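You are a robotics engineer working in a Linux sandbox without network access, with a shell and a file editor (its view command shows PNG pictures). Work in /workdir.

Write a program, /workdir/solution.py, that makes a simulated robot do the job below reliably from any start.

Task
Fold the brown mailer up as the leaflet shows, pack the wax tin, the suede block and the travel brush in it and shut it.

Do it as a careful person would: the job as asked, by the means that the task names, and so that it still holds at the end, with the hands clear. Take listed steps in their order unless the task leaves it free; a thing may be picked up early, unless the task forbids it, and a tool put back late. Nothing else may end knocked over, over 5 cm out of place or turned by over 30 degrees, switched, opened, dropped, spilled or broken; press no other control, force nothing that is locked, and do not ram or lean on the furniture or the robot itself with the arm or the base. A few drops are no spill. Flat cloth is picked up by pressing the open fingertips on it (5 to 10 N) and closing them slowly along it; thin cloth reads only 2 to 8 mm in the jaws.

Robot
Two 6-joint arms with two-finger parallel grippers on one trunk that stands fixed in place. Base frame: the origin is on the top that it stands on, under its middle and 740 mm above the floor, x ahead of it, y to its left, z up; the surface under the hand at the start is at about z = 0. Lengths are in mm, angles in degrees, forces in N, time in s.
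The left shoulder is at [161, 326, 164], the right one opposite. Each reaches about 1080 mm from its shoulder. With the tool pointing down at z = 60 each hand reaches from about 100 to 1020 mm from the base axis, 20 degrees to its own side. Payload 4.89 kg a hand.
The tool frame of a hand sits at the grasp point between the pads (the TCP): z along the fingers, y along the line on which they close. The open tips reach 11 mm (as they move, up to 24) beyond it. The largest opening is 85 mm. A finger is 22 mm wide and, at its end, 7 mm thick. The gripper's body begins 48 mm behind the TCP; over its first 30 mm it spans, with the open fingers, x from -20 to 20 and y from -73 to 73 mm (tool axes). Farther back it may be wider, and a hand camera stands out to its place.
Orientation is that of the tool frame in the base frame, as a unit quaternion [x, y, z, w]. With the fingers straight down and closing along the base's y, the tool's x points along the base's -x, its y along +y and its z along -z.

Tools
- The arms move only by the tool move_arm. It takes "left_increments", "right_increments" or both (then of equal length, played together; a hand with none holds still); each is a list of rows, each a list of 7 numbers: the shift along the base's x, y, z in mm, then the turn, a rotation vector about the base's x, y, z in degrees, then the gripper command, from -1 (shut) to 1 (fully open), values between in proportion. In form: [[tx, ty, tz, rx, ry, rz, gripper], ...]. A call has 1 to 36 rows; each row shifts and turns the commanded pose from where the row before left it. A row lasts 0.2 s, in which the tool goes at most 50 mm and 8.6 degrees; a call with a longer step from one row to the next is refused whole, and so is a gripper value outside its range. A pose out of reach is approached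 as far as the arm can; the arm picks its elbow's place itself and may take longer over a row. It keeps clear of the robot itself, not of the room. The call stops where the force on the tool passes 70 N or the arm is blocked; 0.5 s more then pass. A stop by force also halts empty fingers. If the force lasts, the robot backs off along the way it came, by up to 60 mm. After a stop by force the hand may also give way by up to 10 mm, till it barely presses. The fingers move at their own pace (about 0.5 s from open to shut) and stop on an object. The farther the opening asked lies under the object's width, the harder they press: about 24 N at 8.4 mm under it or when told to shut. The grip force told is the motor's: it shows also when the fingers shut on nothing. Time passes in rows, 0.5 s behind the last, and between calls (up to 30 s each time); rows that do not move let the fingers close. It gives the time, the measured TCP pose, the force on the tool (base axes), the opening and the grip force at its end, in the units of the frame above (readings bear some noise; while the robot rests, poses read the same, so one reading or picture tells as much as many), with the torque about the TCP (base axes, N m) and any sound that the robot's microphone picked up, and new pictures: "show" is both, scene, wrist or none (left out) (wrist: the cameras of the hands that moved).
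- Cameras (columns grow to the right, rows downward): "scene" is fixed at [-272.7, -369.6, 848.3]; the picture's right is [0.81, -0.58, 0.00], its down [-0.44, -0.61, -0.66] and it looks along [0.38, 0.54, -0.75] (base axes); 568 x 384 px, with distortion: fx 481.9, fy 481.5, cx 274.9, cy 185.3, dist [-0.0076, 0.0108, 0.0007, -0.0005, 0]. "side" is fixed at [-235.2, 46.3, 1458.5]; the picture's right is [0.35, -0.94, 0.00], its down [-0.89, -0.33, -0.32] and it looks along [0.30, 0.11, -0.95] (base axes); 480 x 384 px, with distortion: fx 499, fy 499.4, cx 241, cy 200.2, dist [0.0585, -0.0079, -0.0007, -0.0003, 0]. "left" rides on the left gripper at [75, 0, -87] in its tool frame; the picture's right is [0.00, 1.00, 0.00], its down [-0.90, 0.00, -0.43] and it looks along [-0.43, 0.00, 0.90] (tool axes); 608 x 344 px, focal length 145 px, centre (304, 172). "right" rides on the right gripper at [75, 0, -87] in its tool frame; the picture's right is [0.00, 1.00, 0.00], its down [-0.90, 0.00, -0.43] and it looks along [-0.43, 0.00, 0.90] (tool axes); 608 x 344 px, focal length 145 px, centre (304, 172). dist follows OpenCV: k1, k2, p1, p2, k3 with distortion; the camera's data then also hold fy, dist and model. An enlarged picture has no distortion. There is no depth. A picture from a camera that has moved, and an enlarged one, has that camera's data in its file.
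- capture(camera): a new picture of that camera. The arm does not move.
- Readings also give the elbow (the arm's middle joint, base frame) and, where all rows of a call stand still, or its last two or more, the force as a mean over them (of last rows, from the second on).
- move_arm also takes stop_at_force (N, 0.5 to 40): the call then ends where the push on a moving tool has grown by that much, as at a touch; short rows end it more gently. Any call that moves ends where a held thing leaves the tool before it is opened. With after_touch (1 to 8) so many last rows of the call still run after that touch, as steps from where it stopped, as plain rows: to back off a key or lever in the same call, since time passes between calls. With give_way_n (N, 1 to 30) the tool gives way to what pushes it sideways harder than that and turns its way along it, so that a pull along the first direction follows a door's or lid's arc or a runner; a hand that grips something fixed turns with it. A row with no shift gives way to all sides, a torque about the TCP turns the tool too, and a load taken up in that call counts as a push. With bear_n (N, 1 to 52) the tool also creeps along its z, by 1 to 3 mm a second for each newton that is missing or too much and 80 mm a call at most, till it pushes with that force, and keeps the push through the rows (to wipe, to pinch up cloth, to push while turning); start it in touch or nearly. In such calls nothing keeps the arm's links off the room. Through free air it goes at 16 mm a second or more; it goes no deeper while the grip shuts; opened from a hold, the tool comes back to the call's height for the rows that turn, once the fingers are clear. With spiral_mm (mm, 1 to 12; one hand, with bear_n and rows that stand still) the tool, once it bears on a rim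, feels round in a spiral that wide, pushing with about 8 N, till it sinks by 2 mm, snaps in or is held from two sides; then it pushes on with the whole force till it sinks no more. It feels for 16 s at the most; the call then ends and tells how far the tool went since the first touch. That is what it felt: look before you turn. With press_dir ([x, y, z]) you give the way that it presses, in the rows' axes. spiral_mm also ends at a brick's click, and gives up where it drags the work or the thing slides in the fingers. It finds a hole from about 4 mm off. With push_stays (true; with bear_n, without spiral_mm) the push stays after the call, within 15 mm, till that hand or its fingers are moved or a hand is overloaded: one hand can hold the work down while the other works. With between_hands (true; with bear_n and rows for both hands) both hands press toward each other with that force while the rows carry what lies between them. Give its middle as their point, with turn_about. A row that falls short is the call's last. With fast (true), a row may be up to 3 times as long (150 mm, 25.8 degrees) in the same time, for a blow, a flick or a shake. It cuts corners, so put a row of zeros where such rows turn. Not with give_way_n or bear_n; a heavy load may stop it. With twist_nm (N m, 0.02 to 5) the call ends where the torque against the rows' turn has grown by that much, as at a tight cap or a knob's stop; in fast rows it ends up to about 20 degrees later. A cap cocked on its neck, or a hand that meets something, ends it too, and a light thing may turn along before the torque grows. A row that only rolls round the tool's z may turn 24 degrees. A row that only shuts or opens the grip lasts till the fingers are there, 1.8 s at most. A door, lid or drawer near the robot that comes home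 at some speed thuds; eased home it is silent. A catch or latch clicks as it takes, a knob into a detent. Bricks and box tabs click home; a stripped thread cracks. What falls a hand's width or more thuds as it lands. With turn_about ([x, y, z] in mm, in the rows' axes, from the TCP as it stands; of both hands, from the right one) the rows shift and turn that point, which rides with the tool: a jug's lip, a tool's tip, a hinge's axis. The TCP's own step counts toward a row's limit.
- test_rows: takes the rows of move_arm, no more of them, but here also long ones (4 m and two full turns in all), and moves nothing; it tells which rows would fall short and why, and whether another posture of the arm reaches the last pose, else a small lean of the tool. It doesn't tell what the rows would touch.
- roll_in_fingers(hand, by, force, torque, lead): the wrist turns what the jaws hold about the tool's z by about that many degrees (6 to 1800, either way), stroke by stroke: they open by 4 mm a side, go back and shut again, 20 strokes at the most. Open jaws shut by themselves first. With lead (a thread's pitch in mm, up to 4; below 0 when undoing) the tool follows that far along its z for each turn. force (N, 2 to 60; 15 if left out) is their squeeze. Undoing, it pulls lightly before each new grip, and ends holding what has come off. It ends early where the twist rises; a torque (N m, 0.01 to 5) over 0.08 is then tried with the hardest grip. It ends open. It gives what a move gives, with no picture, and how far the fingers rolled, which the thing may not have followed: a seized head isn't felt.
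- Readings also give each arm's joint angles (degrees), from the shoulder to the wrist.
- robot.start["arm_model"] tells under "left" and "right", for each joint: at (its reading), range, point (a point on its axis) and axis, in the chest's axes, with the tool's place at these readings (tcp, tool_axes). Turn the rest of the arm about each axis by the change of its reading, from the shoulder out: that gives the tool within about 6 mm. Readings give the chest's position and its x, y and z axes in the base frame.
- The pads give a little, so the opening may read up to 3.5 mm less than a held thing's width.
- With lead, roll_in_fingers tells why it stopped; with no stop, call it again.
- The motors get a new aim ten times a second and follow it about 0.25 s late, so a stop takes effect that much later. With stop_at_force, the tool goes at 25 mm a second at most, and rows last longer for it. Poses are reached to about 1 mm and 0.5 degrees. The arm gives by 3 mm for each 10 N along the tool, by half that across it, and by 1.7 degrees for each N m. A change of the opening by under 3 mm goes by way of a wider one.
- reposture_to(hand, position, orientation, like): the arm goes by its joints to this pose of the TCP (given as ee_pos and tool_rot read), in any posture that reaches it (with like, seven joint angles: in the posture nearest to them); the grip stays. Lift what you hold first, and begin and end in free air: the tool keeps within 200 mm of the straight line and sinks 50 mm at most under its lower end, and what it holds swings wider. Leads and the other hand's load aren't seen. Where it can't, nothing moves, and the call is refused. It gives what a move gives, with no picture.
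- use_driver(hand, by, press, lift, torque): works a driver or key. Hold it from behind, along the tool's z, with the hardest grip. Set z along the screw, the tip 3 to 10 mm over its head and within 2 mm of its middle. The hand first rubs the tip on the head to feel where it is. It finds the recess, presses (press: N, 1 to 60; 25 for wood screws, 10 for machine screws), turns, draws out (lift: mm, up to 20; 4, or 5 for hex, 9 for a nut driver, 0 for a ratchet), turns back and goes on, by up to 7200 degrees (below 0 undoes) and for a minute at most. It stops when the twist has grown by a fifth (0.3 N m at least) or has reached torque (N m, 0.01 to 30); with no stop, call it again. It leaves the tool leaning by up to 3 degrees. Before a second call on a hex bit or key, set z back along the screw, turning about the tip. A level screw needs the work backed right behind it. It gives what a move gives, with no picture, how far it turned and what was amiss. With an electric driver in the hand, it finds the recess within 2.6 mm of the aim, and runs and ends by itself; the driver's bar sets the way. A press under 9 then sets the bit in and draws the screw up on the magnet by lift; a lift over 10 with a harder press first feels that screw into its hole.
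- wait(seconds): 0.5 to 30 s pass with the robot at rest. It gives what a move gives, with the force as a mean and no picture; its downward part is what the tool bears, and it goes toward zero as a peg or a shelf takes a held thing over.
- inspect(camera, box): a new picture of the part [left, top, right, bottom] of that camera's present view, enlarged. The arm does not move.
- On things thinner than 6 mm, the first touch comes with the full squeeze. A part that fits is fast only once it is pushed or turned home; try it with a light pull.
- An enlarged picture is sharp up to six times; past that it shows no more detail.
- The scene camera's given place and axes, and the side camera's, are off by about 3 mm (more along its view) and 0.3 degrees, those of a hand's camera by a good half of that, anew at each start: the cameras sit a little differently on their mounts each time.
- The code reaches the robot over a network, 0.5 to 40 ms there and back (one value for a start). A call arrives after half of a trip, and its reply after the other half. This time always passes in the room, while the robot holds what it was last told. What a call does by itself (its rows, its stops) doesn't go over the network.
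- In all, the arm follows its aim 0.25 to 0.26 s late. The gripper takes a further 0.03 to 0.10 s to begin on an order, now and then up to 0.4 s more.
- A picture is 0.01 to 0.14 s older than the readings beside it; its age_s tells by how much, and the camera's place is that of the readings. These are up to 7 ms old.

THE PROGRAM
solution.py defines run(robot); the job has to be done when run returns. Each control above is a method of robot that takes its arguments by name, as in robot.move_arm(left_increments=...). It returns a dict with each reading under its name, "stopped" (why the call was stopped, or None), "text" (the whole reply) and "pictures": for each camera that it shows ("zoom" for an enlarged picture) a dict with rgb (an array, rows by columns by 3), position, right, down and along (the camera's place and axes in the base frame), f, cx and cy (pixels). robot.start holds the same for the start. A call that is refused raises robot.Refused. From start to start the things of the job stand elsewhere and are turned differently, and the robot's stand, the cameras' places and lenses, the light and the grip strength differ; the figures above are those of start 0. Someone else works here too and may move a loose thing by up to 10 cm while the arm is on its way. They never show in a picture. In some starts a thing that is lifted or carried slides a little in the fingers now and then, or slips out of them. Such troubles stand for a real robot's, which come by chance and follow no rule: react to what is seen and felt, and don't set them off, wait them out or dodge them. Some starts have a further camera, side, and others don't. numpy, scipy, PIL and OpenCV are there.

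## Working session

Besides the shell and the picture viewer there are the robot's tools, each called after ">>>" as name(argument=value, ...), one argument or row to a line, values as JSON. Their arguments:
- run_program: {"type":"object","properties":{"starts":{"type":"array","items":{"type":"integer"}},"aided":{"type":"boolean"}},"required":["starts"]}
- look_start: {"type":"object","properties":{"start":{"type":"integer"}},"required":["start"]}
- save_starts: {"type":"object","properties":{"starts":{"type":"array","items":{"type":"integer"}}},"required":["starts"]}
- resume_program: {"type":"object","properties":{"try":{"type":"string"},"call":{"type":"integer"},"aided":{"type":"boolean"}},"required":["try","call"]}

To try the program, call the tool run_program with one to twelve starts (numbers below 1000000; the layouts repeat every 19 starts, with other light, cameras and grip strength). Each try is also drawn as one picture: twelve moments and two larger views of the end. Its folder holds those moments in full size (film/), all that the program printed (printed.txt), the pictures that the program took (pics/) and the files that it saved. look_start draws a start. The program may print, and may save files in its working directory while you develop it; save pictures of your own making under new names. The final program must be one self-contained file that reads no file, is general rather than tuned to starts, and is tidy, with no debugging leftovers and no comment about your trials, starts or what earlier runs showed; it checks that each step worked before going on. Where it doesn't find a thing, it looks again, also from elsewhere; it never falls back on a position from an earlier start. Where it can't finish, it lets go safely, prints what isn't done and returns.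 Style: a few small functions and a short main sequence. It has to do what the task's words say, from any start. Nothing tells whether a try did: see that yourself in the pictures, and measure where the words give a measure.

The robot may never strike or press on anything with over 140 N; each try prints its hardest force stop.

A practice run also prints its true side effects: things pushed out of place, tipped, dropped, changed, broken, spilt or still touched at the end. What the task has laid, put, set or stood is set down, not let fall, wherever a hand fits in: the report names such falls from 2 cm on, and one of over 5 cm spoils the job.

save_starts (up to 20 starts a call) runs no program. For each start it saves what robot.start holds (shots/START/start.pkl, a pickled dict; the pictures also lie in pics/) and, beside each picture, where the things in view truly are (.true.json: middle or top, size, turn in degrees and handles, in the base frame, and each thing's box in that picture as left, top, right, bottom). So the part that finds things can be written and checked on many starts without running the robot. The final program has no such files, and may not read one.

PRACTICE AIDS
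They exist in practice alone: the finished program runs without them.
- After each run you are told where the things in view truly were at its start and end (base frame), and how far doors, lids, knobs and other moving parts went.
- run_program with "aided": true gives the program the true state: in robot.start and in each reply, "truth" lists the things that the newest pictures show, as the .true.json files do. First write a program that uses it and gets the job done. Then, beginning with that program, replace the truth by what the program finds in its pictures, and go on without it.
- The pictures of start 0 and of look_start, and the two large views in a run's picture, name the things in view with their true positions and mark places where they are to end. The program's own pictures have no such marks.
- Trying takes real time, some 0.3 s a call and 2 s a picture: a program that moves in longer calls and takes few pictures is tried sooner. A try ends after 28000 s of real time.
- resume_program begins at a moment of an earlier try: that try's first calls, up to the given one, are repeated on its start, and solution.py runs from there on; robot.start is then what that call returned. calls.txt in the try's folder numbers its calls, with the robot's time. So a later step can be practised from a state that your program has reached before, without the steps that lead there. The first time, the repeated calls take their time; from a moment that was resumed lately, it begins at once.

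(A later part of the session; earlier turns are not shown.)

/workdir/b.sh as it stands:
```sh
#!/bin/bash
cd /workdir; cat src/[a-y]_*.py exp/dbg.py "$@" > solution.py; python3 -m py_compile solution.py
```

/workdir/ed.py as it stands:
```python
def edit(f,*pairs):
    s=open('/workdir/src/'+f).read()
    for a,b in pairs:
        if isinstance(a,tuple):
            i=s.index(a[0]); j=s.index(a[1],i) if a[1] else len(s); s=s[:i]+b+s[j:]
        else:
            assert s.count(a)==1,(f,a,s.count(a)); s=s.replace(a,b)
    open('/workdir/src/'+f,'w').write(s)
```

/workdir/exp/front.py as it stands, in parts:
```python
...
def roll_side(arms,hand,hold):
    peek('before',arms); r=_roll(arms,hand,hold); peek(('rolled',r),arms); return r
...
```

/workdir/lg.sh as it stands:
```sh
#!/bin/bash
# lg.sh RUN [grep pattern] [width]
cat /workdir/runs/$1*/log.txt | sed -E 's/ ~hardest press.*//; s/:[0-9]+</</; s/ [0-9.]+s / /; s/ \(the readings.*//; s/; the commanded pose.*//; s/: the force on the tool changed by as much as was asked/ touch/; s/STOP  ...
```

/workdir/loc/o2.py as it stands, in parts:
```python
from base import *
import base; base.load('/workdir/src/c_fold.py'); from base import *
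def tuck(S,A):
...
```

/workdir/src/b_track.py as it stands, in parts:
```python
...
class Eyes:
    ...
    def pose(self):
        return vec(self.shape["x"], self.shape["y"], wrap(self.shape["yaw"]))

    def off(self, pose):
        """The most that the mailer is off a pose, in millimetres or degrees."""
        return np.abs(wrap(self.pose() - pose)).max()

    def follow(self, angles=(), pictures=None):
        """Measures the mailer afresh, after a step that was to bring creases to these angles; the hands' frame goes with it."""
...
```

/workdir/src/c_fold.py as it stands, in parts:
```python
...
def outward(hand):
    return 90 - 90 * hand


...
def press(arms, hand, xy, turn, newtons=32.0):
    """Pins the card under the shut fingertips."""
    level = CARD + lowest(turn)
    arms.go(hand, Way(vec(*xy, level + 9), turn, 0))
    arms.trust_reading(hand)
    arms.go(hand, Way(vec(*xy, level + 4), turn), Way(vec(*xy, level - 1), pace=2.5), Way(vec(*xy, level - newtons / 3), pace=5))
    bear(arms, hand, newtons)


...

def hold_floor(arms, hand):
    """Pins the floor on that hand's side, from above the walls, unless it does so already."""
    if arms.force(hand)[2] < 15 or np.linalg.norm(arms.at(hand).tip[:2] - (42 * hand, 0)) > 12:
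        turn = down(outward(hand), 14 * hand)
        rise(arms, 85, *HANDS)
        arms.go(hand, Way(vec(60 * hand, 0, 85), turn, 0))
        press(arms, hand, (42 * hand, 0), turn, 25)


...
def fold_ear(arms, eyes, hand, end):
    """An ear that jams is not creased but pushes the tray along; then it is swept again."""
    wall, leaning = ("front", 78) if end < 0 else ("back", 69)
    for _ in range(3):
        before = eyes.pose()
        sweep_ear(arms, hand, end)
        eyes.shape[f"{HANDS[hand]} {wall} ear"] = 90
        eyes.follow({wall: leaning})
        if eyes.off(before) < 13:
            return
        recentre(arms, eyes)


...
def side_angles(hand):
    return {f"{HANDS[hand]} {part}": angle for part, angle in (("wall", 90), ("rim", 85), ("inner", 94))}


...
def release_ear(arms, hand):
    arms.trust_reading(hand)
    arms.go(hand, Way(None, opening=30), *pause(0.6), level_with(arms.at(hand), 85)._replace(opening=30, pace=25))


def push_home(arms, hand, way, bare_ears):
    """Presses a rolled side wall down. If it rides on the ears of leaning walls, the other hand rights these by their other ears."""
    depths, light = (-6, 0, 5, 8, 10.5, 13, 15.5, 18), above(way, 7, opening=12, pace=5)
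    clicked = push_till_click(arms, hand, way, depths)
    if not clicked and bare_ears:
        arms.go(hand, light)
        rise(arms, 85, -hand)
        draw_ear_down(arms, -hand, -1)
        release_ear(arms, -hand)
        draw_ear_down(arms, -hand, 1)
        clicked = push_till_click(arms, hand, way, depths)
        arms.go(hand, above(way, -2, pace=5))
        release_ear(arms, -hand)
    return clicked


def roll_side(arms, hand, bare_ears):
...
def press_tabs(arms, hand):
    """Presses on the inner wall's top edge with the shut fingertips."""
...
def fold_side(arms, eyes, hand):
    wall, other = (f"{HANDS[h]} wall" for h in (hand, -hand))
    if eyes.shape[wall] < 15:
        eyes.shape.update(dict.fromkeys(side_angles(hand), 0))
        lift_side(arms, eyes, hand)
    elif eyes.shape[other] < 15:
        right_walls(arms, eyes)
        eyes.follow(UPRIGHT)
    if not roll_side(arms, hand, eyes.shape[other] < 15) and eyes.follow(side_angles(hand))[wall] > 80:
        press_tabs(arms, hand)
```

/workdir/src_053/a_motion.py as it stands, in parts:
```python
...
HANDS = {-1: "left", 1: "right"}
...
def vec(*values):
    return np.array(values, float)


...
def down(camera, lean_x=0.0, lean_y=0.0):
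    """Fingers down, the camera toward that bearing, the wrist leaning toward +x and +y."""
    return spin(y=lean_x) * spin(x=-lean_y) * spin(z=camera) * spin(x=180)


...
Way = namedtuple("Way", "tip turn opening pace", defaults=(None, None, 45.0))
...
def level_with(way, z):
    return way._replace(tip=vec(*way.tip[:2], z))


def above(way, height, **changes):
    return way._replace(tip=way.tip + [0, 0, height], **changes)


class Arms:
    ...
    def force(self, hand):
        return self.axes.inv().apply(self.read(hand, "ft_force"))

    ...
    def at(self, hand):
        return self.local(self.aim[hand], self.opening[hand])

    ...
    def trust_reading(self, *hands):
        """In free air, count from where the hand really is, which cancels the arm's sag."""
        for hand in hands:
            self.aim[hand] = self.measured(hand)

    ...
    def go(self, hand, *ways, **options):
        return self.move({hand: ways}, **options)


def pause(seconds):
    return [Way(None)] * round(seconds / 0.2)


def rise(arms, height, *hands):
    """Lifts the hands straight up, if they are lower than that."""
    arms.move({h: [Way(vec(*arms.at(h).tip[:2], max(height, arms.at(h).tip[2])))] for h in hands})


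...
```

```bash
cd /workdir && ./lg.sh 057_start429 '.' 190 | awk '/PEEK before/{f=1} f' | head -60; echo; ./lg.sh 057_start424 '.' 190 | awk '/PEEK before/{f=1} f' | head -45
```

```text
400 PEEK before [75.0, 78.9, 0.3, 1.1, None, None] [ 0. -0. -1.] [-6. -5. 32.]
403   c216 roll_side<roll_side lF[-5 -5 32] R[232 28 85]
404   c217 hold_floor<roll_side L[123 -6 85] R[232 28 85]
406   c218 hold_floor<roll_side L[-60 0 85]
407   c219 press<hold_floor L[-42 -1 13]
408   c220 press<hold_floor L[-42 2 4] e[-0.3 1.6 8.2] lF[-4 -5 22]
410   c221 roll_side<roll_side lF[-2 -5 23] R[228 28 6]
415   c222 roll_side<roll_side lF[-3 -1 22] R[83 27 28] e[-0.4 -2.1 4.2] rF[0 -6 12] o6.4
416   c223 push_till_click<push_home lF[-3 -2 23] R[83 29 23] e[-0.4 -0.5 5.5] rF[-1 -1 14] o6.4
417   c224 push_till_click<push_home lF[-4 -1 22] R[82 29 18] e[-0.9 -0.1 6.6] rF[2 -1 19] o7.7
418   c225 push_till_click<push_home lF[-3 -2 22] R[83 29 17] e[-0.7 -0.4 10.8] rF[1 0 28] o7.7
419   c226 push_till_click<push_home lF[-2 -1 22] R[82 28 16] e[-0.9 -0.9 12.7] rF[1 -7 44] o7.7
420   c227 push_till_click<push_home lF[-2 -1 22] R[83 27 15] e[-0.6 -1.6 14.3] rF[0 -5 49] o7.7
420   c228 push_till_click<push_home lF[-4 -2 24] R[83 27 14] e[-0.4 -2.1 16.1] rF[-1 1 51] o7.7
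421   c229 push_till_click<push_home lF[-3 0 21] R[83 27 14] e[-0.4 -2.3 18.3] rF[2 -3 60] o7.7
423   c230 push_home<roll_side lF[-3 -2 23] R[83 29 18] o11.7
424   c231 push_home<roll_side L[-42 1 84]
427   c232 draw_ear_down<draw_ear_down L[-84 -23 85] o29.9
431   c233 draw_ear_down<draw_ear_down L[-82 -23 21] e[1.2 -2.1 10.7] lF[-1 -9 31] o2.2
431 PEEK ('drawn', -1) [77.3, 78.8, 90.4, 49.7, 0.2, 0.0] [-1.  0. -0.] [-1. -9. 31.]
434   c234 release_ear<push_home L[-83 -21 74] e[-1. 1.7 -11.3] o30.0
435   c235 draw_ear_down<draw_ear_down L[-84 28 74] e[-1.1 3.2 -11.1] o30.0
438   c236 draw_ear_down<draw_ear_down L[-83 23 20] e[-0.1 1.6 9.7] lF[-1 0 23] o1.8
438 PEEK ('drawn', 1) [None, 81.8, 90.4, 51.3, 0.2, 0.0] [-1. -0. -0.] [-1.  0. 23.]
439   c237 push_till_click<push_home lF[-1 0 20] R[83 29 17] rF[0 0 3] o6.2
440   c238 push_till_click<push_home lF[-1 0 20] R[83 29 16] e[0.1 -0.3 5.2] rF[2 -1 18] o6.2
441   c239 push_till_click<push_home lF[-1 -1 21] R[83 28 16] e[-0.2 -0.8 9.7] rF[3 -1 32] o6.2
442   c240 push_till_click<push_home lF[-1 -1 19] R[83 28 15] e[-0.4 -0.9 12. ] rF[0 -2 41] o6.2
443   c241 push_till_click<push_home lF[0 -1 19] R[83 28 15] e[-0.5 -1.1 14.2] rF[4 -2 45] o6.2
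443   c242 push_till_click<push_home lF[0 -1 19] R[83 28 14] e[-0.8 -1.5 16. ] rF[-1 -1 51] o6.2
444   c243 push_till_click<push_home lF[0 -1 19] R[83 27 13] e[-0.7 -1.6 17.9] rF[-1 -1 58] o6.2
445   c244 push_home<roll_side lF[-1 -1 18] R[83 27 13] e[0. -1.6 4.4] rF[0 -1 19] o6.2
448   c245 release_ear<push_home L[-83 20 77] e[0.1 -1.7 -7.6] o30.0 rF[0 0 19]
451   c246 roll_side<roll_side R[131 0 129] o20.9
451 PEEK ('rolled', False) [78.8, 78.7, 89.4, 53.1, 0.4, 0.8] [ 1.  0. -2.] [-1.  0. -0.]
451 SEE fold_side<fold p247 [221 -93 -69] 28/53 err[27.4 18.5 18.7] Lbe=90(22) Lwg=0(-9) Rw=99(89) Rr=-15(53) Ri=23(109)
454   c249 press_tabs<fold_side L[-137 98 78] e[-0.4 -1.6 -7.4] o30.0
455   c250 press_tabs<fold_side L[-150 -2 122] e[-0.2 -2.1 -7.7]
456   c251 press_tabs<fold_side R[80 0 69] o6.0
457   c252 push_till_click<press_tabs R[80 0 61] rF[1 -1 4] o6.0
458   c253 push_till_click<press_tabs R[80 0 59] rF[1 -1 6] o6.5
459   c254 push_till_click<press_tabs R[80 1 56] rF[0 0 6] o6.5
460   c255 push_till_click<press_tabs R[79 1 54] rF[3 0 10] o6.8
460   c256 push_till_click<press_tabs R[79 0 51] e[-1.5 0.4 2.6] rF[2 0 9] o7.4
461   c257 push_till_click<press_tabs R[79 1 49] e[-1.3 0.7 2.8] rF[3 0 10] o7.7
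462   c258 push_till_click<press_tabs R[79 1 46] e[-1.8 1. 3.2] rF[4 -1 11] o8.5
464   c259 press_tabs<fold_side R[81 -1 89] o6.0
465   c260 press_tabs<fold_side R[81 -21 69] o6.0
466   c261 push_till_click<press_tabs R[80 -20 61] rF[1 0 3] o6.0
467   c262 push_till_click<press_tabs R[80 -20 59] rF[2 0 6] o6.7
468   c263 push_till_click<press_tabs R[80 -19 56] rF[2 -1 8] o6.7
468   c264 push_till_click<press_tabs R[80 -19 54] rF[3 -1 9] o6.8
469   c265 push_till_click<press_tabs R[79 -20 52] e[-1.5 0.2 3.3] rF[3 0 10] o7.4
470   c266 push_till_click<press_tabs R[80 -20 49] e[-1.4 0.1 3. ] rF[2 0 10] o8.1
471   c267 push_till_click<press_tabs R[80 -19 46] e[-1.7 0.5 3.3] rF[2 -1 11] o8.1
473   c268 press_tabs<fold_side R[80 -21 89] o5.7
474   c269 press_tabs<fold_side R[80 19 69] o5.7
475   c270 push_till_click<press_tabs R[79 20 61] rF[-1 0 2] o5.7
476   c271 push_till_click<press_tabs R[79 20 59] rF[0 -1 5] o6.4
476   c272 push_till_click<press_tabs R[80 20 57] rF[1 -1 7] o6.4

272 PEEK before [77.3, 76.8, 0.3, 0.9, None, None] [ 1. -0. -0.] [-6. -5. 31.]
276   c146 roll_side<roll_side lF[-5 -4 30] R[232 27 85]
277   c147 hold_floor<roll_side L[123 -8 84] R[232 27 86]
278   c148 hold_floor<roll_side L[-64 0 85] e[-4.3 -0.3 0.1]
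279   c149 press<hold_floor L[-45 -1 13] e[-3.4 -0.6 -0.4]
281   c150 press<hold_floor L[-41 1 4] e[1.1 0.5 8. ] lF[-2 -5 22]
282   c151 roll_side<roll_side lF[-3 -4 22] R[228 26 6]
288   c152 roll_side<roll_side lF[-6 -2 22] R[85 27 27] e[1.5 -1.8 2.6] rF[6 -3 10] o6.4
289   c153 push_till_click<push_home lF[-6 -1 22] R[85 27 20] e[0.4 -1.7 3.5] rF[5 0 7] o6.4
290   c154 push_till_click<push_home lF[-6 -1 22] R[84 27 17] e[-0.8 -1.5 5.6] rF[4 -3 13] o6.9
291   c155 push_till_click<push_home lF[-5 -1 21] R[85 27 15] e[-0.9 -2.1 9.4] rF[0 -3 28] o6.9
292   c156 push_till_click<push_home lF[-5 0 21] R[85 27 15] e[-0.8 -2.3 12. ] rF[2 -2 37] o6.9
293   c157 push_till_click<push_home lF[-5 0 23] R[85 26 14] e[-0.6 -2.7 13.9] rF[0 4 43] o6.9
293   c158 push_till_click<push_home lF[-5 0 22] R[85 26 14] e[-0.6 -2.9 16.1] rF[0 2 50] o6.9
294   c159 push_till_click<push_home lF[-5 0 22] R[85 26 14] e[-0.8 -3. 18.4] rF[5 -4 54] o7.1
295   c160 push_till_click<push_home lF[-7 -1 22] R[85 26 14] e[-1.5 -2.7 20.9] rF[8 -5 51] o7.1
297   c161 push_home<roll_side lF[-5 -1 21] R[83 28 19] o12.0
298   c162 push_home<roll_side L[-38 1 85] e[3.5 1.3 0.2]
301   c163 draw_ear_down<draw_ear_down L[-82 -24 85] o29.9
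305   c164 draw_ear_down<draw_ear_down L[-82 -21 15] e[1.1 -0. 5.5] lF[-1 -2 16] o1.7
305 PEEK ('drawn', -1) [86.4, 77.8, 90.0, 55.0, 0.1, -0.0] [-1.  1.  1.] [-1. -2. 16.]
308   c165 release_ear<push_home L[-85 -22 79] e[-2.5 -0.7 -5.6] o30.1
308   c166 draw_ear_down<draw_ear_down L[-84 25 79] e[-0.5 0.5 -5.9] o30.1
312   c167 draw_ear_down<draw_ear_down L[-84 21 16] e[-0.3 0.4 5.8] lF[-2 0 17] o2.1
312 PEEK ('drawn', 1) [None, 85.7, 90.2, 52.0, 0.1, -0.0] [-1.  0. -1.] [-2. -0. 17.]
313   c168 push_till_click<push_home lF[-2 0 16] R[83 28 18] rF[3 -2 2] o6.7
314   c169 push_till_click<push_home lF[-2 0 15] R[83 28 17] e[-0.2 -0.7 5.5] rF[6 2 14] o6.7
315   c170 push_till_click<push_home lF[-1 -1 15] R[83 28 14] e[-1. -1. 7.9] rF[1 -2 24] o7.0 ~heard: click
316   c171 push_home<roll_side lF[-1 -1 15] R[83 28 14] e[0.2 -1. 4.9] rF[0 0 13] o7.0
318   c172 release_ear<push_home L[-84 21 82] o30.1 rF[2 0 13]
322   c173 roll_side<roll_side R[129 -2 132] e[-1.3 -2. 2.2] o19.8
322 PEEK ('rolled', True) [86.6, 87.1, 89.5, 87.3, 0.0, -0.0] [-0. -0. -0.] [-0.  0.  1.]
322 SEE fold<fold_tray p174 [246 -17 -86] 407/472 err[ 0.2 -0.4  0.2] front=86(87) back=87(87) Rw=90(90) Rr=85(87) Ri=94
323   c176 lift_side<fold_side L[-84 21 82] o30.1 R[128 -5 132] e[-1.2 -1.9 2. ] o19.8
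327   c177 lift_side<fold_side L[-230 21 81] e[-0.4 -1.3 -3.8] R[-123 -9 84]
328   c178 press<lift_side R[-123 -9 15]
329   c179 press<lift_side R[-122 -8 4] e[0.2 -0.1 9.7] rF[1 -3 24]
330   c180 bear<press R[-122 -8 4] e[0.2 -0. 12.3] rF[0 -4 30]
331   c181 lift_flap<lift_side L[-231 22 44] e[-1.8 -0.4 -3.5] rF[0 -4 31]
331 SEE lift_flap<lift_side p182 [245 -17 -87] 46/47 err[ 0.2 -1.5 -0.4] Li=-2(0)
332   c184 catch_edge<lift_flap L[-230 30 1] e[-1.1 -0.8 -4.2] rF[-1 -3 30]
333   c185 catch_edge<lift_flap L[-229 30 1] rF[0 -5 30]
335   c186 catch_edge<lift_flap L[-224 25 1] e[-3.8 2.7 0.2] lF[-14 7 1] rF[5 -4 32]
338   c187 catch_edge<lift_flap L[-191 24 55] lF[-5 2 7] rF[4 -5 32]
339   c188 lift_flap<lift_side L[-227 22 47] rF[4 -4 32]
```

```bash
cd /workdir && cat > /tmp/e1.py <<'EOF'
from ed import edit
edit('c_fold.py',
('''def hold_floor(arms, hand):
    """Pins the floor on that hand's side, from above the walls, unless it does so already."""
    if arms.force(hand)[2] < 15 or np.linalg.norm(arms.at(hand).tip[:2] - (42 * hand, 0)) > 12:
        turn = down(outward(hand), 14 * hand)
        rise(arms, 85, *HANDS)
        arms.go(hand, Way(vec(60 * hand, 0, 85), turn, 0))
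        press(arms, hand, (42 * hand, 0), turn, 25)
''','''def pin_floor(arms, hand):
    """Pins the floor on that hand's side, from above the walls."""
    turn = down(outward(hand), 14 * hand)
    arms.go(hand, Way(vec(60 * hand, 0, 85), turn, 0))
    press(arms, hand, (42 * hand, 0), turn, 25)


def hold_floor(arms, hand):
    if arms.force(hand)[2] < 15 or np.linalg.norm(arms.at(hand).tip[:2] - (42 * hand, 0)) > 12:
        rise(arms, 85, *HANDS)
        pin_floor(arms, hand)
'''),
('''    arms.trust_reading(hand)
    arms.go(hand, Way(None, opening=30), *pause(0.6), level_with(arms.at(hand), 85)._replace(opening=30, pace=25))
''','''    arms.go(hand, Way(None, opening=30), *pause(0.6), level_with(arms.at(hand), 90)._replace(opening=30, pace=25))
'''),
('''        arms.go(hand, above(way, -2, pace=5))
        release_ear(arms, -hand)
    return clicked
''','''        arms.go(hand, above(way, -2, pace=5))
        release_ear(arms, -hand)
        pin_floor(arms, -hand)
    return clicked
'''),
('''    if not roll_side(arms, hand, eyes.shape[other] < 15) and eyes.follow(side_angles(hand))[wall] > 80:
        press_tabs(arms, hand)
''','''    before = eyes.pose()
    if not roll_side(arms, hand, eyes.shape[other] < 15):
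        upright = eyes.follow(side_angles(hand))[wall] > 80
        if upright and eyes.recognised and eyes.off(before) < 13:
            press_tabs(arms, hand)
'''))
EOF
PYTHONPATH=. python3 /tmp/e1.py && ./b.sh exp/front.py && sed -n '/^def fold_side/,$p' src/c_fold.py; ./lg.sh 053_start401 '.' 170 | grep -nE "STOP|SEE|FAILED|click" | sed -n 1,60p | cut -c1-200
```

```text
def fold_side(arms, eyes, hand):
    wall, other = (f"{HANDS[h]} wall" for h in (hand, -hand))
    if eyes.shape[wall] < 15:
        eyes.shape.update(dict.fromkeys(side_angles(hand), 0))
        lift_side(arms, eyes, hand)
    elif eyes.shape[other] < 15:
        right_walls(arms, eyes)
        eyes.follow(UPRIGHT)
    before = eyes.pose()
    if not roll_side(arms, hand, eyes.shape[other] < 15):
        upright = eyes.follow(side_angles(hand))[wall] > 80
        if upright and eyes.recognised and eyes.off(before) < 13:
            press_tabs(arms, hand)
4:7 SEE survey<run p2 [176 -48 275] 795/825 err[-1.2 -2.1 -0.2]
9:17   c8 pick<transfer L[-395 41 190] e[-104.4 -5.8 123.4] STOP row 16 (left hand): the arm was blocked (arm near the robot's body)
10:17 FAILED pick<transfer stopped in row 16 (left hand): the arm was blocked (arm near the robot's body)
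21:40   c19 lower<set_down L[-320 93 11] e[3.2 2.6 10.9] o57.7 STOP row 5 (left hand) touch
23:42 SEE set_down<transfer p21 [177 -48 275] 240/242 err[-1.1 -1.3 -0.2]
33:64   c31 lower<set_down R[265 141 11] e[-0.5 1.1 8.1] o28.1 STOP row 5 (right hand) touch
35:66 SEE set_down<transfer p33 [175 -48 275] 275/288 err[-1.1 -2.8 -0.2]
41:86 SEE grab_flap<fetch_blank p39 [177 -47 275] 183/184 err[-1.5 -1.2 -0.3]
46:90 SEE lift_flap<grab_flap p45 [177 -48 275] 144/145 err[-1.  -1.  -0.3] tuck=1(0)
52:98 SEE lift_flap<grab_flap p52 [177 -48 275] 133/139 err[-1.7 -0.5 -0.4] tuck=27(26)
63:118 SEE drag<fetch_blank p64 [239 -17 -90] 380/386 err[-1. -2. -0.]
65:122 SEE lead_over<fold_back_wall p67 [239 -17 -90] 326/327 err[-0.9 -1.5 -0.1]
78:157 SEE fold<fold_tray p81 [240 -17 -90] 258/259 err[-1.2 -1.3  0.1] back=79(80) lid=-36(-37) tuck=39 Lbe=-16(-10) Rbe=-9(-10)
85:166 SEE lift_flap<fold_front_wall p89 [241 -18 -90] 208/210 err[-0.4 -1.1  0.1] front=2(1)
91:174 SEE lift_flap<fold_front_wall p96 [243 -19 -89] 200/201 err[-0.2 -1.3  0. ] front=26(26)
96:190 SEE fold<fold_tray p102 [241 -17 -89] 341/349 err[-0.6 -1.9  0. ] front=89(87) Lfe=-12(-10) Rfe=-11(-10)
103:206 SEE fold_ear<fold_ears p110 [244 -19 -88] 172/175 err[ 0.5 -0.3 -0.2] front=69(70)
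107:220 SEE fold_ear<fold_ears p115 [245 -19 -88] 195/197 err[ 0.2  0.2 -0.4] back=70(68)
112:227 SEE fold<fold_tray p121 [245 -17 -88] 167/171 err[-0.7  0.3 -0.4] Rfe=90(96) Rbe=90(90)
115:240 SEE fold_ear<fold_ears p125 [244 -17 -87] 194/198 err[-0.7 -0.9  0.3] front=76(77)
119:254 SEE fold_ear<fold_ears p130 [245 -17 -87] 199/199 err[-1.1 -0.7  0.4] back=70(69)
125:262 SEE fold<fold_tray p137 [245 -18 -88] 191/200 err[-0.8 -0.1  0. ] Lfe=90(90) Lbe=90(90)
129:282 SEE fold<fold_tray p142 [246 -19 -88] 248/252 err[ 0.3 -0.4 -0.4] front=87(88) back=81(81) lid=-33(-34)
136:291 SEE lift_flap<lift_side p150 [245 -18 -87] 57/57 err[-1.2 -1.3  0. ] Ri=1(0)
142:299 SEE lift_flap<lift_side p157 [245 -18 -87] 51/51 err[-0.2 -2.1  0.4] Ri=26(24)
149:315   c165 roll_side<fold_side lF[-1 0 3] R[78 29 27] e[-5.3 -0.1 2.6] o7.4 STOP row 27 (right hand): the held thing left the tool
151:318   c167 push_till_click<roll_side lF[0 0 3] R[80 29 22] e[-3.1 -0.4 5. ] o6.7 STOP row 3 (right hand): the held thing left the tool
152:319   c168 push_till_click<roll_side L[-39 2 4] e[3. 2.5 8. ] lF[10 2 24] R[80 29 21] e[-3.1 0.1 3.6] rF[-10 -2 10] o6.7
153:320   c169 push_till_click<roll_side lF[9 1 24] R[80 29 17] e[-2.8 0. 6. ] rF[-7 0 12] o6.7
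154:320   c170 push_till_click<roll_side lF[9 2 22] R[80 28 16] e[-3.2 -0.5 9.8] rF[-5 -2 28] o6.7
155:321   c171 push_till_click<roll_side lF[8 1 23] R[80 28 15] e[-3.1 -0.9 12.3] rF[-5 0 34] o6.7
156:322   c172 push_till_click<roll_side lF[8 2 23] R[80 28 15] e[-2.9 -1.1 14.4] rF[-6 -4 46] o6.7
157:323   c173 push_till_click<roll_side lF[9 2 23] R[80 28 14] e[-2.8 -1.3 16.4] rF[-11 -1 49] o6.7
158:324   c174 push_till_click<roll_side lF[8 2 23] R[80 27 14] e[-3. -1.7 18.5] rF[-11 -2 59] o6.7
160:327 SEE fold_side<fold p176 [253 -12 -89] 152/235 err[-2.2 -3.6 -1.8] front=89(78) Rw=44 Rr=81(29) Ri=95(73)
161:327 SEE fold<fold_tray p178 [253 -12 -89] 149/224 err[-2.4 -3.4 -1.7] front=89(78) Rw=44 Rr=85(29) Ri=95(73)
166:339 SEE look_over<fold p184 [254 -12 -87] 397/482 err[ 0.3 -2.3 -0.1] Rw=46(48) Rr=41(29) Ri=93(73)
176:360   c195 push_till_click<roll_side lF[-3 1 25] R[82 30 22] e[-1.6 0.6 5.5] rF[-3 -2 11] o6.2
177:360   c196 push_till_click<roll_side lF[-1 2 23] R[81 30 18] e[-2. 0.6 6.8] rF[-2 0 16] o7.4
178:362   c197 push_till_click<roll_side lF[0 2 22] R[82 30 17] e[-1.6 0.5 11.2] rF[0 -3 32] o7.2
179:363   c198 push_till_click<roll_side lF[-3 0 24] R[82 29 17] e[-1.6 0.4 13.8] rF[-1 -3 39] o7.2
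180:363   c199 push_till_click<roll_side lF[-4 1 25] R[82 29 16] e[-1.7 0.5 15.8] rF[0 -2 45] o6.7
181:365   c200 push_till_click<roll_side lF[-2 1 22] R[81 29 16] e[-1.8 -0.4 17.5] rF[0 -2 52] o7.1
182:365   c201 push_till_click<roll_side lF[-1 2 21] R[82 28 15] e[-1.7 -0.6 19.6] rF[-1 0 60] o7.1
188:374 SEE fold_side<fold p207 [253 -10 -87] 424/491 err[-1.4 -1.5 -0.2] Rw=46(49) Rr=80(30) Ri=93(74)
189:374 SEE fold<fold_tray p209 [253 -10 -87] 437/509 err[-1.4 -1.5 -0.1] Rw=46(49) Rr=79(30) Ri=93(74)
193:383 SEE look_over<fold p214 [252 -11 -87] 491/520 err[ 0.  -2.   0.1] Rw=47(49) Rr=30(30) Ri=93(74)
203:404   c225 push_till_click<roll_side lF[-2 1 26] R[83 30 21] e[-0.6 0.6 4.5] rF[-3 -1 10] o6.4
204:405   c226 push_till_click<roll_side lF[0 0 24] R[82 30 18] e[-1. 0.8 6.9] rF[-3 -2 18] o7.4
205:406   c227 push_till_click<roll_side lF[-2 0 27] R[82 30 17] e[-0.9 0.9 11.4] rF[-1 -1 29] o7.4
206:407   c228 push_till_click<roll_side lF[-1 1 23] R[82 30 17] e[-0.8 0.7 14. ] rF[1 0 40] o7.4
207:408   c229 push_till_click<roll_side lF[-3 -1 26] R[83 29 17] e[-0.7 0.3 16.1] rF[1 -1 49] o7.6
208:408   c230 push_till_click<roll_side lF[-4 0 28] R[83 29 16] e[-0.6 0.2 18.4] rF[-1 -2 52] o7.3
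209:409   c231 push_till_click<roll_side lF[0 0 24] R[82 29 16] e[-0.8 0.2 20.4] rF[2 -3 62] o7.7
215:419 SEE fold_side<fold p237 [252 -10 -87] 440/505 err[-1.2 -1.6 -0.6] Rw=45(49) Rr=72(30) Ri=89(75)
216:419 SEE fold<fold_tray p239 [252 -10 -87] 440/505 err[-1.2 -1.6 -0.6] Rw=45(49) Rr=71(30) Ri=89(75)
220:428 SEE look_over<fold p244 [251 -11 -87] 439/551 err[-0.6 -1.5 -0.3] Rw=46(49) Rr=75(30) Ri=94(75)
```

>>> run_program(
  starts=[429,424,443],
  aided=true,
)

```text
start 429: the program ran to its end; ended at 471 s after 276 calls; force stops 1, the hardest at 70 N; side effects: none; picture: runs/058_start429/film.png
truly, at the start (base frame, mm): brown mailer middle [222.0, -91.0, 1.0], turned 87.0 degrees; wax tin middle [122.0, 287.0, 9.0], turned 106.0 degrees; brown mailer inside top [218.0, -90.0, 2.0], turned 87.0 degrees; suede block middle [248.0, -439.0, 8.0], turned 70.0 degrees; travel brush middle [22.0, 124.0, 11.0], turned 173.0 degrees; brown mailer right front ear middle [305.0, 10.0, 1.0], turned to -0.0 degrees (shut 90.0, open 0.0); brown mailer front wall middle [301.0, -94.0, 1.0], turned to -0.0 degrees (shut 90.0, open 0.0); brown mailer left front ear middle [295.0, -199.0, 1.0], turned to -0.0 degrees (shut 90.0, open 0.0); brown mailer right wall top middle [230.0, 60.0, 1.0], turned to -0.0 degrees (shut 90.0, open 0.0); brown mailer right outer wall middle [228.0, 26.0, 1.0], turned to -0.0 degrees (shut 90.0, open 0.0)
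truly, at the end (base frame, mm): brown mailer middle [247.0, -24.0, 1.0], turned -90.0 degrees; wax tin middle [122.0, 287.0, 9.0], turned 106.0 degrees; brown mailer inside top [251.0, -24.0, 2.0], turned -90.0 degrees; suede block middle [248.0, -439.0, 8.0], turned 70.0 degrees; travel brush middle [242.0, 337.0, 11.0], turned -46.0 degrees; brown mailer right wall top middle [247.0, -108.0, 63.0], turned to 91.4 degrees (shut 90.0, open 0.0); brown mailer left wall top middle [248.0, 60.0, 63.0], turned to 89.3 degrees (shut 90.0, open 0.0); brown mailer left lid wing middle [338.0, 76.0, 96.0], turned to 0.3 degrees (shut 90.0, open 0.0); brown mailer right lid wing middle [337.0, -125.0, 96.0], turned to 0.4 degrees (shut 90.0, open 0.0); brown mailer right inner wall middle [247.0, -105.0, 33.0], turned to 87.9 degrees (shut 90.0, open 0.0); brown mailer right outer wall middle [247.0, -110.0, 32.0], turned to 89.5 degrees (shut 90.0, open 0.0); brown mailer lid middle [337.0, -25.0, 95.0], turned to -39.7 degrees (shut 90.0, open 0.0); brown mailer right front ear middle [216.0, -107.0, 32.0], turned to 89.4 degrees (shut 90.0, open 0.0); brown mailer right back ear middle [278.0, -108.0, 32.0], turned to 89.4 degrees (shut 90.0, open 0.0); brown mailer left outer wall middle [248.0, 62.0, 32.0], turned to 89.5 degrees (shut 90.0, open 0.0); brown mailer left inner wall middle [248.0, 57.0, 33.0], turned to 90.0 degrees (shut 90.0, open 0.0)
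truly, parts that move: brown mailer right front ear turns from 90 (shut) to 0 (open) degrees: -0 at the start, -27.7 to 94.4 on the way, 89.4 at the end; brown mailer front wall turns from 90 (shut) to 0 (open) degrees: -0 at the start, -0 to 149.5 on the way, 84 at the end; brown mailer left front ear turns from 90 (shut) to 0 (open) degrees: -0 at the start, -27.7 to 93.8 on the way, 89.4 at the end; brown mailer right wall top turns from 90 (shut) to 0 (open) degrees: -0 at the start, -0 to 92.9 on the way, 91.4 at the end; brown mailer right outer wall turns from 90 (shut) to 0 (open) degrees: -0 at the start, -0 to 90.4 on the way, 89.5 at the end; brown mailer right inner wall turns from 90 (shut) to 0 (open) degrees: -0 at the start, -0.5 to 126.1 on the way, 87.9 at the end; brown mailer left outer wall turns from 90 (shut) to 0 (open) degrees: -0 at the start, -0 to 90.4 on the way, 89.5 at the end; brown mailer left wall top turns from 90 (shut) to 0 (open) degrees: -0 at the start, -0 to 90 on the way, 89.3 at the end
Not finished: exp

start 424: the program ran to its end; ended at 440 s after 266 calls; force stops 0; side effects: none; picture: runs/058_start424/film.png
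truly, at the start (base frame, mm): brown mailer middle [163.0, -5.0, 1.0], turned -83.0 degrees; wax tin middle [376.0, -193.0, 9.0], turned -117.0 degrees; brown mailer inside top [167.0, -5.0, 2.0], turned -83.0 degrees; suede block middle [61.0, 273.0, 8.0], turned -143.0 degrees; travel brush middle [38.0, -258.0, 11.0], turned -72.0 degrees; brown mailer right lid wing middle [333.0, -85.0, 1.0], turned to 0.0 degrees (shut 90.0, open 0.0); brown mailer tuck flap middle [395.0, 24.0, 1.0], turned to -0.0 degrees (shut 90.0, open 0.0); brown mailer right back ear middle [254.0, -99.0, 1.0], turned to 0.0 degrees (shut 90.0, open 0.0); brown mailer right inner wall middle [186.0, -187.0, 1.0], turned to -0.0 degrees (shut 90.0, open 0.0); brown mailer lid middle [320.0, 14.0, 1.0], turned to -0.0 degrees (shut 90.0, open 0.0); brown mailer right wall top middle [182.0, -155.0, 1.0], turned to -0.0 degrees (shut 90.0, open 0.0); brown mailer left lid wing middle [308.0, 114.0, 1.0], turned to 0.0 degrees (shut 90.0, open 0.0); brown mailer right outer wall middle [178.0, -122.0, 1.0], turned to -0.0 degrees (shut 90.0, open 0.0); brown mailer back wall middle [242.0, 4.0, 1.0], turned to -0.0 degrees (shut 90.0, open 0.0)
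truly, at the end (base frame, mm): brown mailer middle [253.0, -18.0, 1.0], turned -87.0 degrees; wax tin middle [339.0, -280.0, 9.0], turned -117.0 degrees; brown mailer inside top [257.0, -18.0, 2.0], turned -87.0 degrees; suede block middle [61.0, 273.0, 8.0], turned -143.0 degrees; travel brush middle [38.0, -258.0, 11.0], turned -72.0 degrees; brown mailer right wall top middle [258.0, -102.0, 63.0], turned to 85.9 degrees (shut 90.0, open 0.0); brown mailer left wall top middle [248.0, 66.0, 63.0], turned to 86.7 degrees (shut 90.0, open 0.0); brown mailer right lid wing middle [348.0, -113.0, 97.0], turned to 0.3 degrees (shut 90.0, open 0.0); brown mailer left lid wing middle [336.0, 88.0, 97.0], turned to 0.2 degrees (shut 90.0, open 0.0); brown mailer right inner wall middle [257.0, -99.0, 33.0], turned to 93.4 degrees (shut 90.0, open 0.0); brown mailer lid middle [342.0, -13.0, 97.0], turned to -36.2 degrees (shut 90.0, open 0.0); brown mailer right outer wall middle [258.0, -104.0, 32.0], turned to 89.5 degrees (shut 90.0, open 0.0); brown mailer right back ear middle [289.0, -99.0, 33.0], turned to 89.5 degrees (shut 90.0, open 0.0); brown mailer right front ear middle [229.0, -103.0, 31.0], turned to 89.4 degrees (shut 90.0, open 0.0); brown mailer left outer wall middle [248.0, 68.0, 32.0], turned to 89.5 degrees (shut 90.0, open 0.0); brown mailer left inner wall middle [248.0, 63.0, 33.0], turned to 92.6 degrees (shut 90.0, open 0.0)
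truly, parts that move: brown mailer right lid wing turns from 90 (shut) to 0 (open) degrees: 0 at the start, 0 to 0.4 on the way, 0.3 at the end; brown mailer tuck flap turns from 90 (shut) to 0 (open) degrees: -0 at the start, -0 to 58.4 on the way, 40.5 at the end; brown mailer right back ear turns from 90 (shut) to 0 (open) degrees: 0 at the start, -24 to 149.5 on the way, 89.5 at the end; brown mailer right inner wall turns from 90 (shut) to 0 (open) degrees: -0 at the start, -0.1 to 125.1 on the way, 93.4 at the end; brown mailer lid turns from 90 (shut) to 0 (open) degrees: -0 at the start, -74.5 to 4.1 on the way, -36.2 at the end; brown mailer right wall top turns from 90 (shut) to 0 (open) degrees: -0 at the start, -0 to 88.3 on the way, 85.9 at the end; brown mailer left lid wing turns from 90 (shut) to 0 (open) degrees: 0 at the start, 0 to 0.3 on the way, 0.2 at the end; brown mailer right outer wall turns from 90 (shut) to 0 (open) degrees: -0 at the start, -0 to 90.4 on the way, 89.5 at the end
Not finished: exp

start 443: the program ran to its end; ended at 383 s after 223 calls; force stops 0; side effects: none; picture: runs/058_start443/film.png
truly, at the start (base frame, mm): brown mailer middle [163.0, -5.0, 1.0], turned -83.0 degrees; wax tin middle [376.0, -194.0, 9.0], turned -117.0 degrees; brown mailer inside top [167.0, -5.0, 2.0], turned -83.0 degrees; suede block middle [61.0, 273.0, 8.0], turned -143.0 degrees; travel brush middle [38.0, -258.0, 11.0], turned -72.0 degrees; brown mailer tuck flap middle [395.0, 24.0, 1.0], turned to -0.0 degrees (shut 90.0, open 0.0); brown mailer left lid wing middle [308.0, 114.0, 1.0], turned to 0.0 degrees (shut 90.0, open 0.0); brown mailer lid middle [320.0, 14.0, 1.0], turned to -0.0 degrees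 (shut 90.0, open 0.0); brown mailer right lid wing middle [333.0, -86.0, 1.0], turned to 0.0 degrees (shut 90.0, open 0.0)
truly, at the end (base frame, mm): brown mailer middle [247.0, -16.0, 1.0], turned -86.0 degrees; wax tin middle [340.0, -282.0, 9.0], turned -117.0 degrees; brown mailer inside top [251.0, -16.0, 2.0], turned -86.0 degrees; suede block middle [61.0, 273.0, 8.0], turned -143.0 degrees; travel brush middle [38.0, -258.0, 11.0], turned -72.0 degrees; brown mailer right wall top middle [254.0, -100.0, 63.0], turned to 91.8 degrees (shut 90.0, open 0.0); brown mailer left wall top middle [241.0, 67.0, 63.0], turned to 86.9 degrees (shut 90.0, open 0.0); brown mailer right lid wing middle [336.0, -110.0, 99.0], turned to 0.3 degrees (shut 90.0, open 0.0); brown mailer left lid wing middle [320.0, 90.0, 99.0], turned to 0.2 degrees (shut 90.0, open 0.0); brown mailer lid middle [328.0, -10.0, 98.0], turned to -40.8 degrees (shut 90.0, open 0.0); brown mailer right inner wall middle [253.0, -97.0, 33.0], turned to 87.5 degrees (shut 90.0, open 0.0); brown mailer tuck flap middle [360.0, -8.0, 162.0], turned to 39.7 degrees (shut 90.0, open 0.0); brown mailer right outer wall middle [254.0, -102.0, 32.0], turned to 89.6 degrees (shut 90.0, open 0.0); brown mailer right back ear middle [281.0, -98.0, 31.0], turned to 89.4 degrees (shut 90.0, open 0.0); brown mailer right front ear middle [227.0, -102.0, 30.0], turned to 89.4 degrees (shut 90.0, open 0.0); brown mailer left outer wall middle [241.0, 69.0, 32.0], turned to 89.6 degrees (shut 90.0, open 0.0)
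truly, parts that move: brown mailer tuck flap turns from 90 (shut) to 0 (open) degrees: -0 at the start, -0 to 59.4 on the way, 39.7 at the end; brown mailer left lid wing turns from 90 (shut) to 0 (open) degrees: 0 at the start, 0 to 0.2 on the way, 0.2 at the end; brown mailer lid turns from 90 (shut) to 0 (open) degrees: -0 at the start, -77.1 to 4.4 on the way, -40.8 at the end; brown mailer right lid wing turns from 90 (shut) to 0 (open) degrees: 0 at the start, 0 to 0.4 on the way, 0.3 at the end; brown mailer left back ear turns from 90 (shut) to 0 (open) degrees: 0 at the start, -27.7 to 148.6 on the way, 89.4 at the end; brown mailer right back ear turns from 90 (shut) to 0 (open) degrees: 0 at the start, -27.7 to 146.5 on the way, 89.4 at the end; brown mailer right wall top turns from 90 (shut) to 0 (open) degrees: -0 at the start, -0 to 93.7 on the way, 91.8 at the end; brown mailer right inner wall turns from 90 (shut) to 0 (open) degrees: -0 at the start, -0.7 to 125.4 on the way, 87.5 at the end
Not finished: exp
```

```bash
cd /workdir && for s in 429 424 443; do echo == $s; ./lg.sh 058_start$s 'PEEK|STOP|FAILED|click$|heard' 200; done; ./b.sh && tail -3 solution.py
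```

```text
== 429
29   c15 lower<set_down L[430 2 5] e[-0.7 -0.5 6.8] o27.8 STOP row 5 (left hand) touch
342 PEEK before [76.3, 78.1, 0.3, 1.0, None, None] [ 0.  0. -0.] [-6. -3. 29.]
374 PEEK ('drawn', -1) [84.5, 78.4, 90.3, 50.1, 0.2, 0.0] [0. 0. 0.] [-3. -4. 23.]
382 PEEK ('drawn', 1) [None, 81.7, 90.3, 49.0, 0.2, 0.0] [-1.  0.  0.] [-4.  1. 23.]
386   c208 push_till_click<push_home lF[0 0 20] R[84 28 14] e[0.3 -0.7 7.6] rF[1 -8 30] o6.5 ~heard: click
398 PEEK ('rolled', True) [84.9, 83.8, None, 91.6, 0.1, 0.0] [-0.  1.  0.] [-4. -5. 26.]
416 PEEK before [84.9, 83.8, None, None, 0.4, 0.8] [ 8. -3. 30.] [1. 0. 0.]
432   c238 roll_side<roll_side L[-68 16 43] e[15. -13.1 19.4] o21.1 rF[1 1 3] STOP row 25 (left hand): the force on the tool passed its limit at 70 N
432 FAILED roll_side<roll_side stopped in row 25 (left hand): the force on the tool passed its limit at 70 N
442 PEEK before [None, None, 89.5, 91.5, None, 1.4] [ 1. -0. -0.] [ 0. -1. -0.]
463   c256 push_till_click<push_home L[-84 28 14] e[-0.2 -0.8 11.4] lF[-4 -1 31] o6.6 rF[2 0 26] ~heard: click
467 PEEK ('rolled', True) [84.0, 83.4, 89.5, 91.4, None, 89.3] [ 5.  1. 26.] [-1. -1.  0.]
== 424
26   c15 lower<set_down R[294 141 5] e[-0.3 -0.5 8.4] o51.6 STOP row 5 (right hand) touch
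279 PEEK before [80.6, 72.7, 0.3, 1.0, None, None] [0. 0. 0.] [-6. -6. 31.]
311 PEEK ('drawn', -1) [91.3, 70.8, 90.0, 64.2, 0.1, 0.0] [-0. -1.  0.] [-5.  1. 20.]
318 PEEK ('drawn', 1) [None, 72.5, 90.1, 60.6, 0.1, 0.0] [-1. -0.  0.] [-4.  2. 30.]
338 PEEK ('rolled', False) [88.4, 71.0, 50.9, 39.8, 0.2, 0.0] [ 0.  0. -0.] [-0. -5. 20.]
374 PEEK before [88.4, 81.2, None, None, 0.0, 0.0] [-0. -0.  1.] [-2. -3. 22.]
390   c214 push_till_click<push_home lF[0 -1 20] R[83 30 13] e[-0. 0.7 17.2] rF[-7 1 55] o6.6 ~heard: click
393 PEEK ('rolled', True) [88.2, 82.2, None, 86.0, 0.0, 0.0] [-1.  0. -0.] [ 1. -0. 21.]
411 PEEK before [88.2, 82.2, None, None, 0.4, 1.4] [ 7. -5. 30.] [-0. -1.  0.]
432   c244 push_till_click<push_home L[-82 29 14] e[1.3 -0.3 10.8] lF[0 0 32] o6.8 rF[3 0 23] ~heard: click
436 PEEK ('rolled', True) [88.1, 82.4, 89.5, 85.9, None, 86.8] [ 3. -1. 23.] [1. 0. 0.]
== 443
27   c15 lower<set_down R[295 141 6] e[0.6 -0.7 10.1] rF[0 -1 3] o51.7 STOP row 5 (right hand) touch
278 PEEK before [79.8, 80.5, 0.2, 1.0, None, None] [0. 0. 1.] [-3. -4. 28.]
311 PEEK ('drawn', -1) [91.3, 81.1, 89.8, 65.7, 0.1, -0.0] [-1.  0. -1.] [-4. -3. 16.]
318 PEEK ('drawn', 1) [None, 91.3, 89.9, 65.5, 0.3, -0.0] [-1.  0.  0.] [-4.  0. 11.]
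322   c170 push_till_click<push_home lF[-3 -1 11] R[84 28 13] e[0.5 -1.4 7. ] rF[1 1 28] o6.5 ~heard: click
335 PEEK ('rolled', True) [90.9, 91.2, None, 92.1, 0.8, -0.0] [-0.  1.  0.] [-3. -4. 25.]
354 PEEK before [90.9, 91.2, None, None, 0.5, 1.1] [ 6. -6. 33.] [-0. -1.  1.]
375   c205 push_till_click<push_home L[-83 27 14] e[0.6 -2.2 8.1] lF[-3 -4 19] o7.0 rF[3 -1 23] ~heard: click
378 PEEK ('rolled', True) [90.9, 89.2, 89.6, 91.8, None, 86.9] [ 1. -1. 22.] [-0. -1.  0.]
    try: _run(Proxy(robot))
    except Exception: log('CRASH',traceback.format_exc()); print('CRASH',traceback.format_exc()[-300:])
    log('END cpu',round(_time.process_time()))
```

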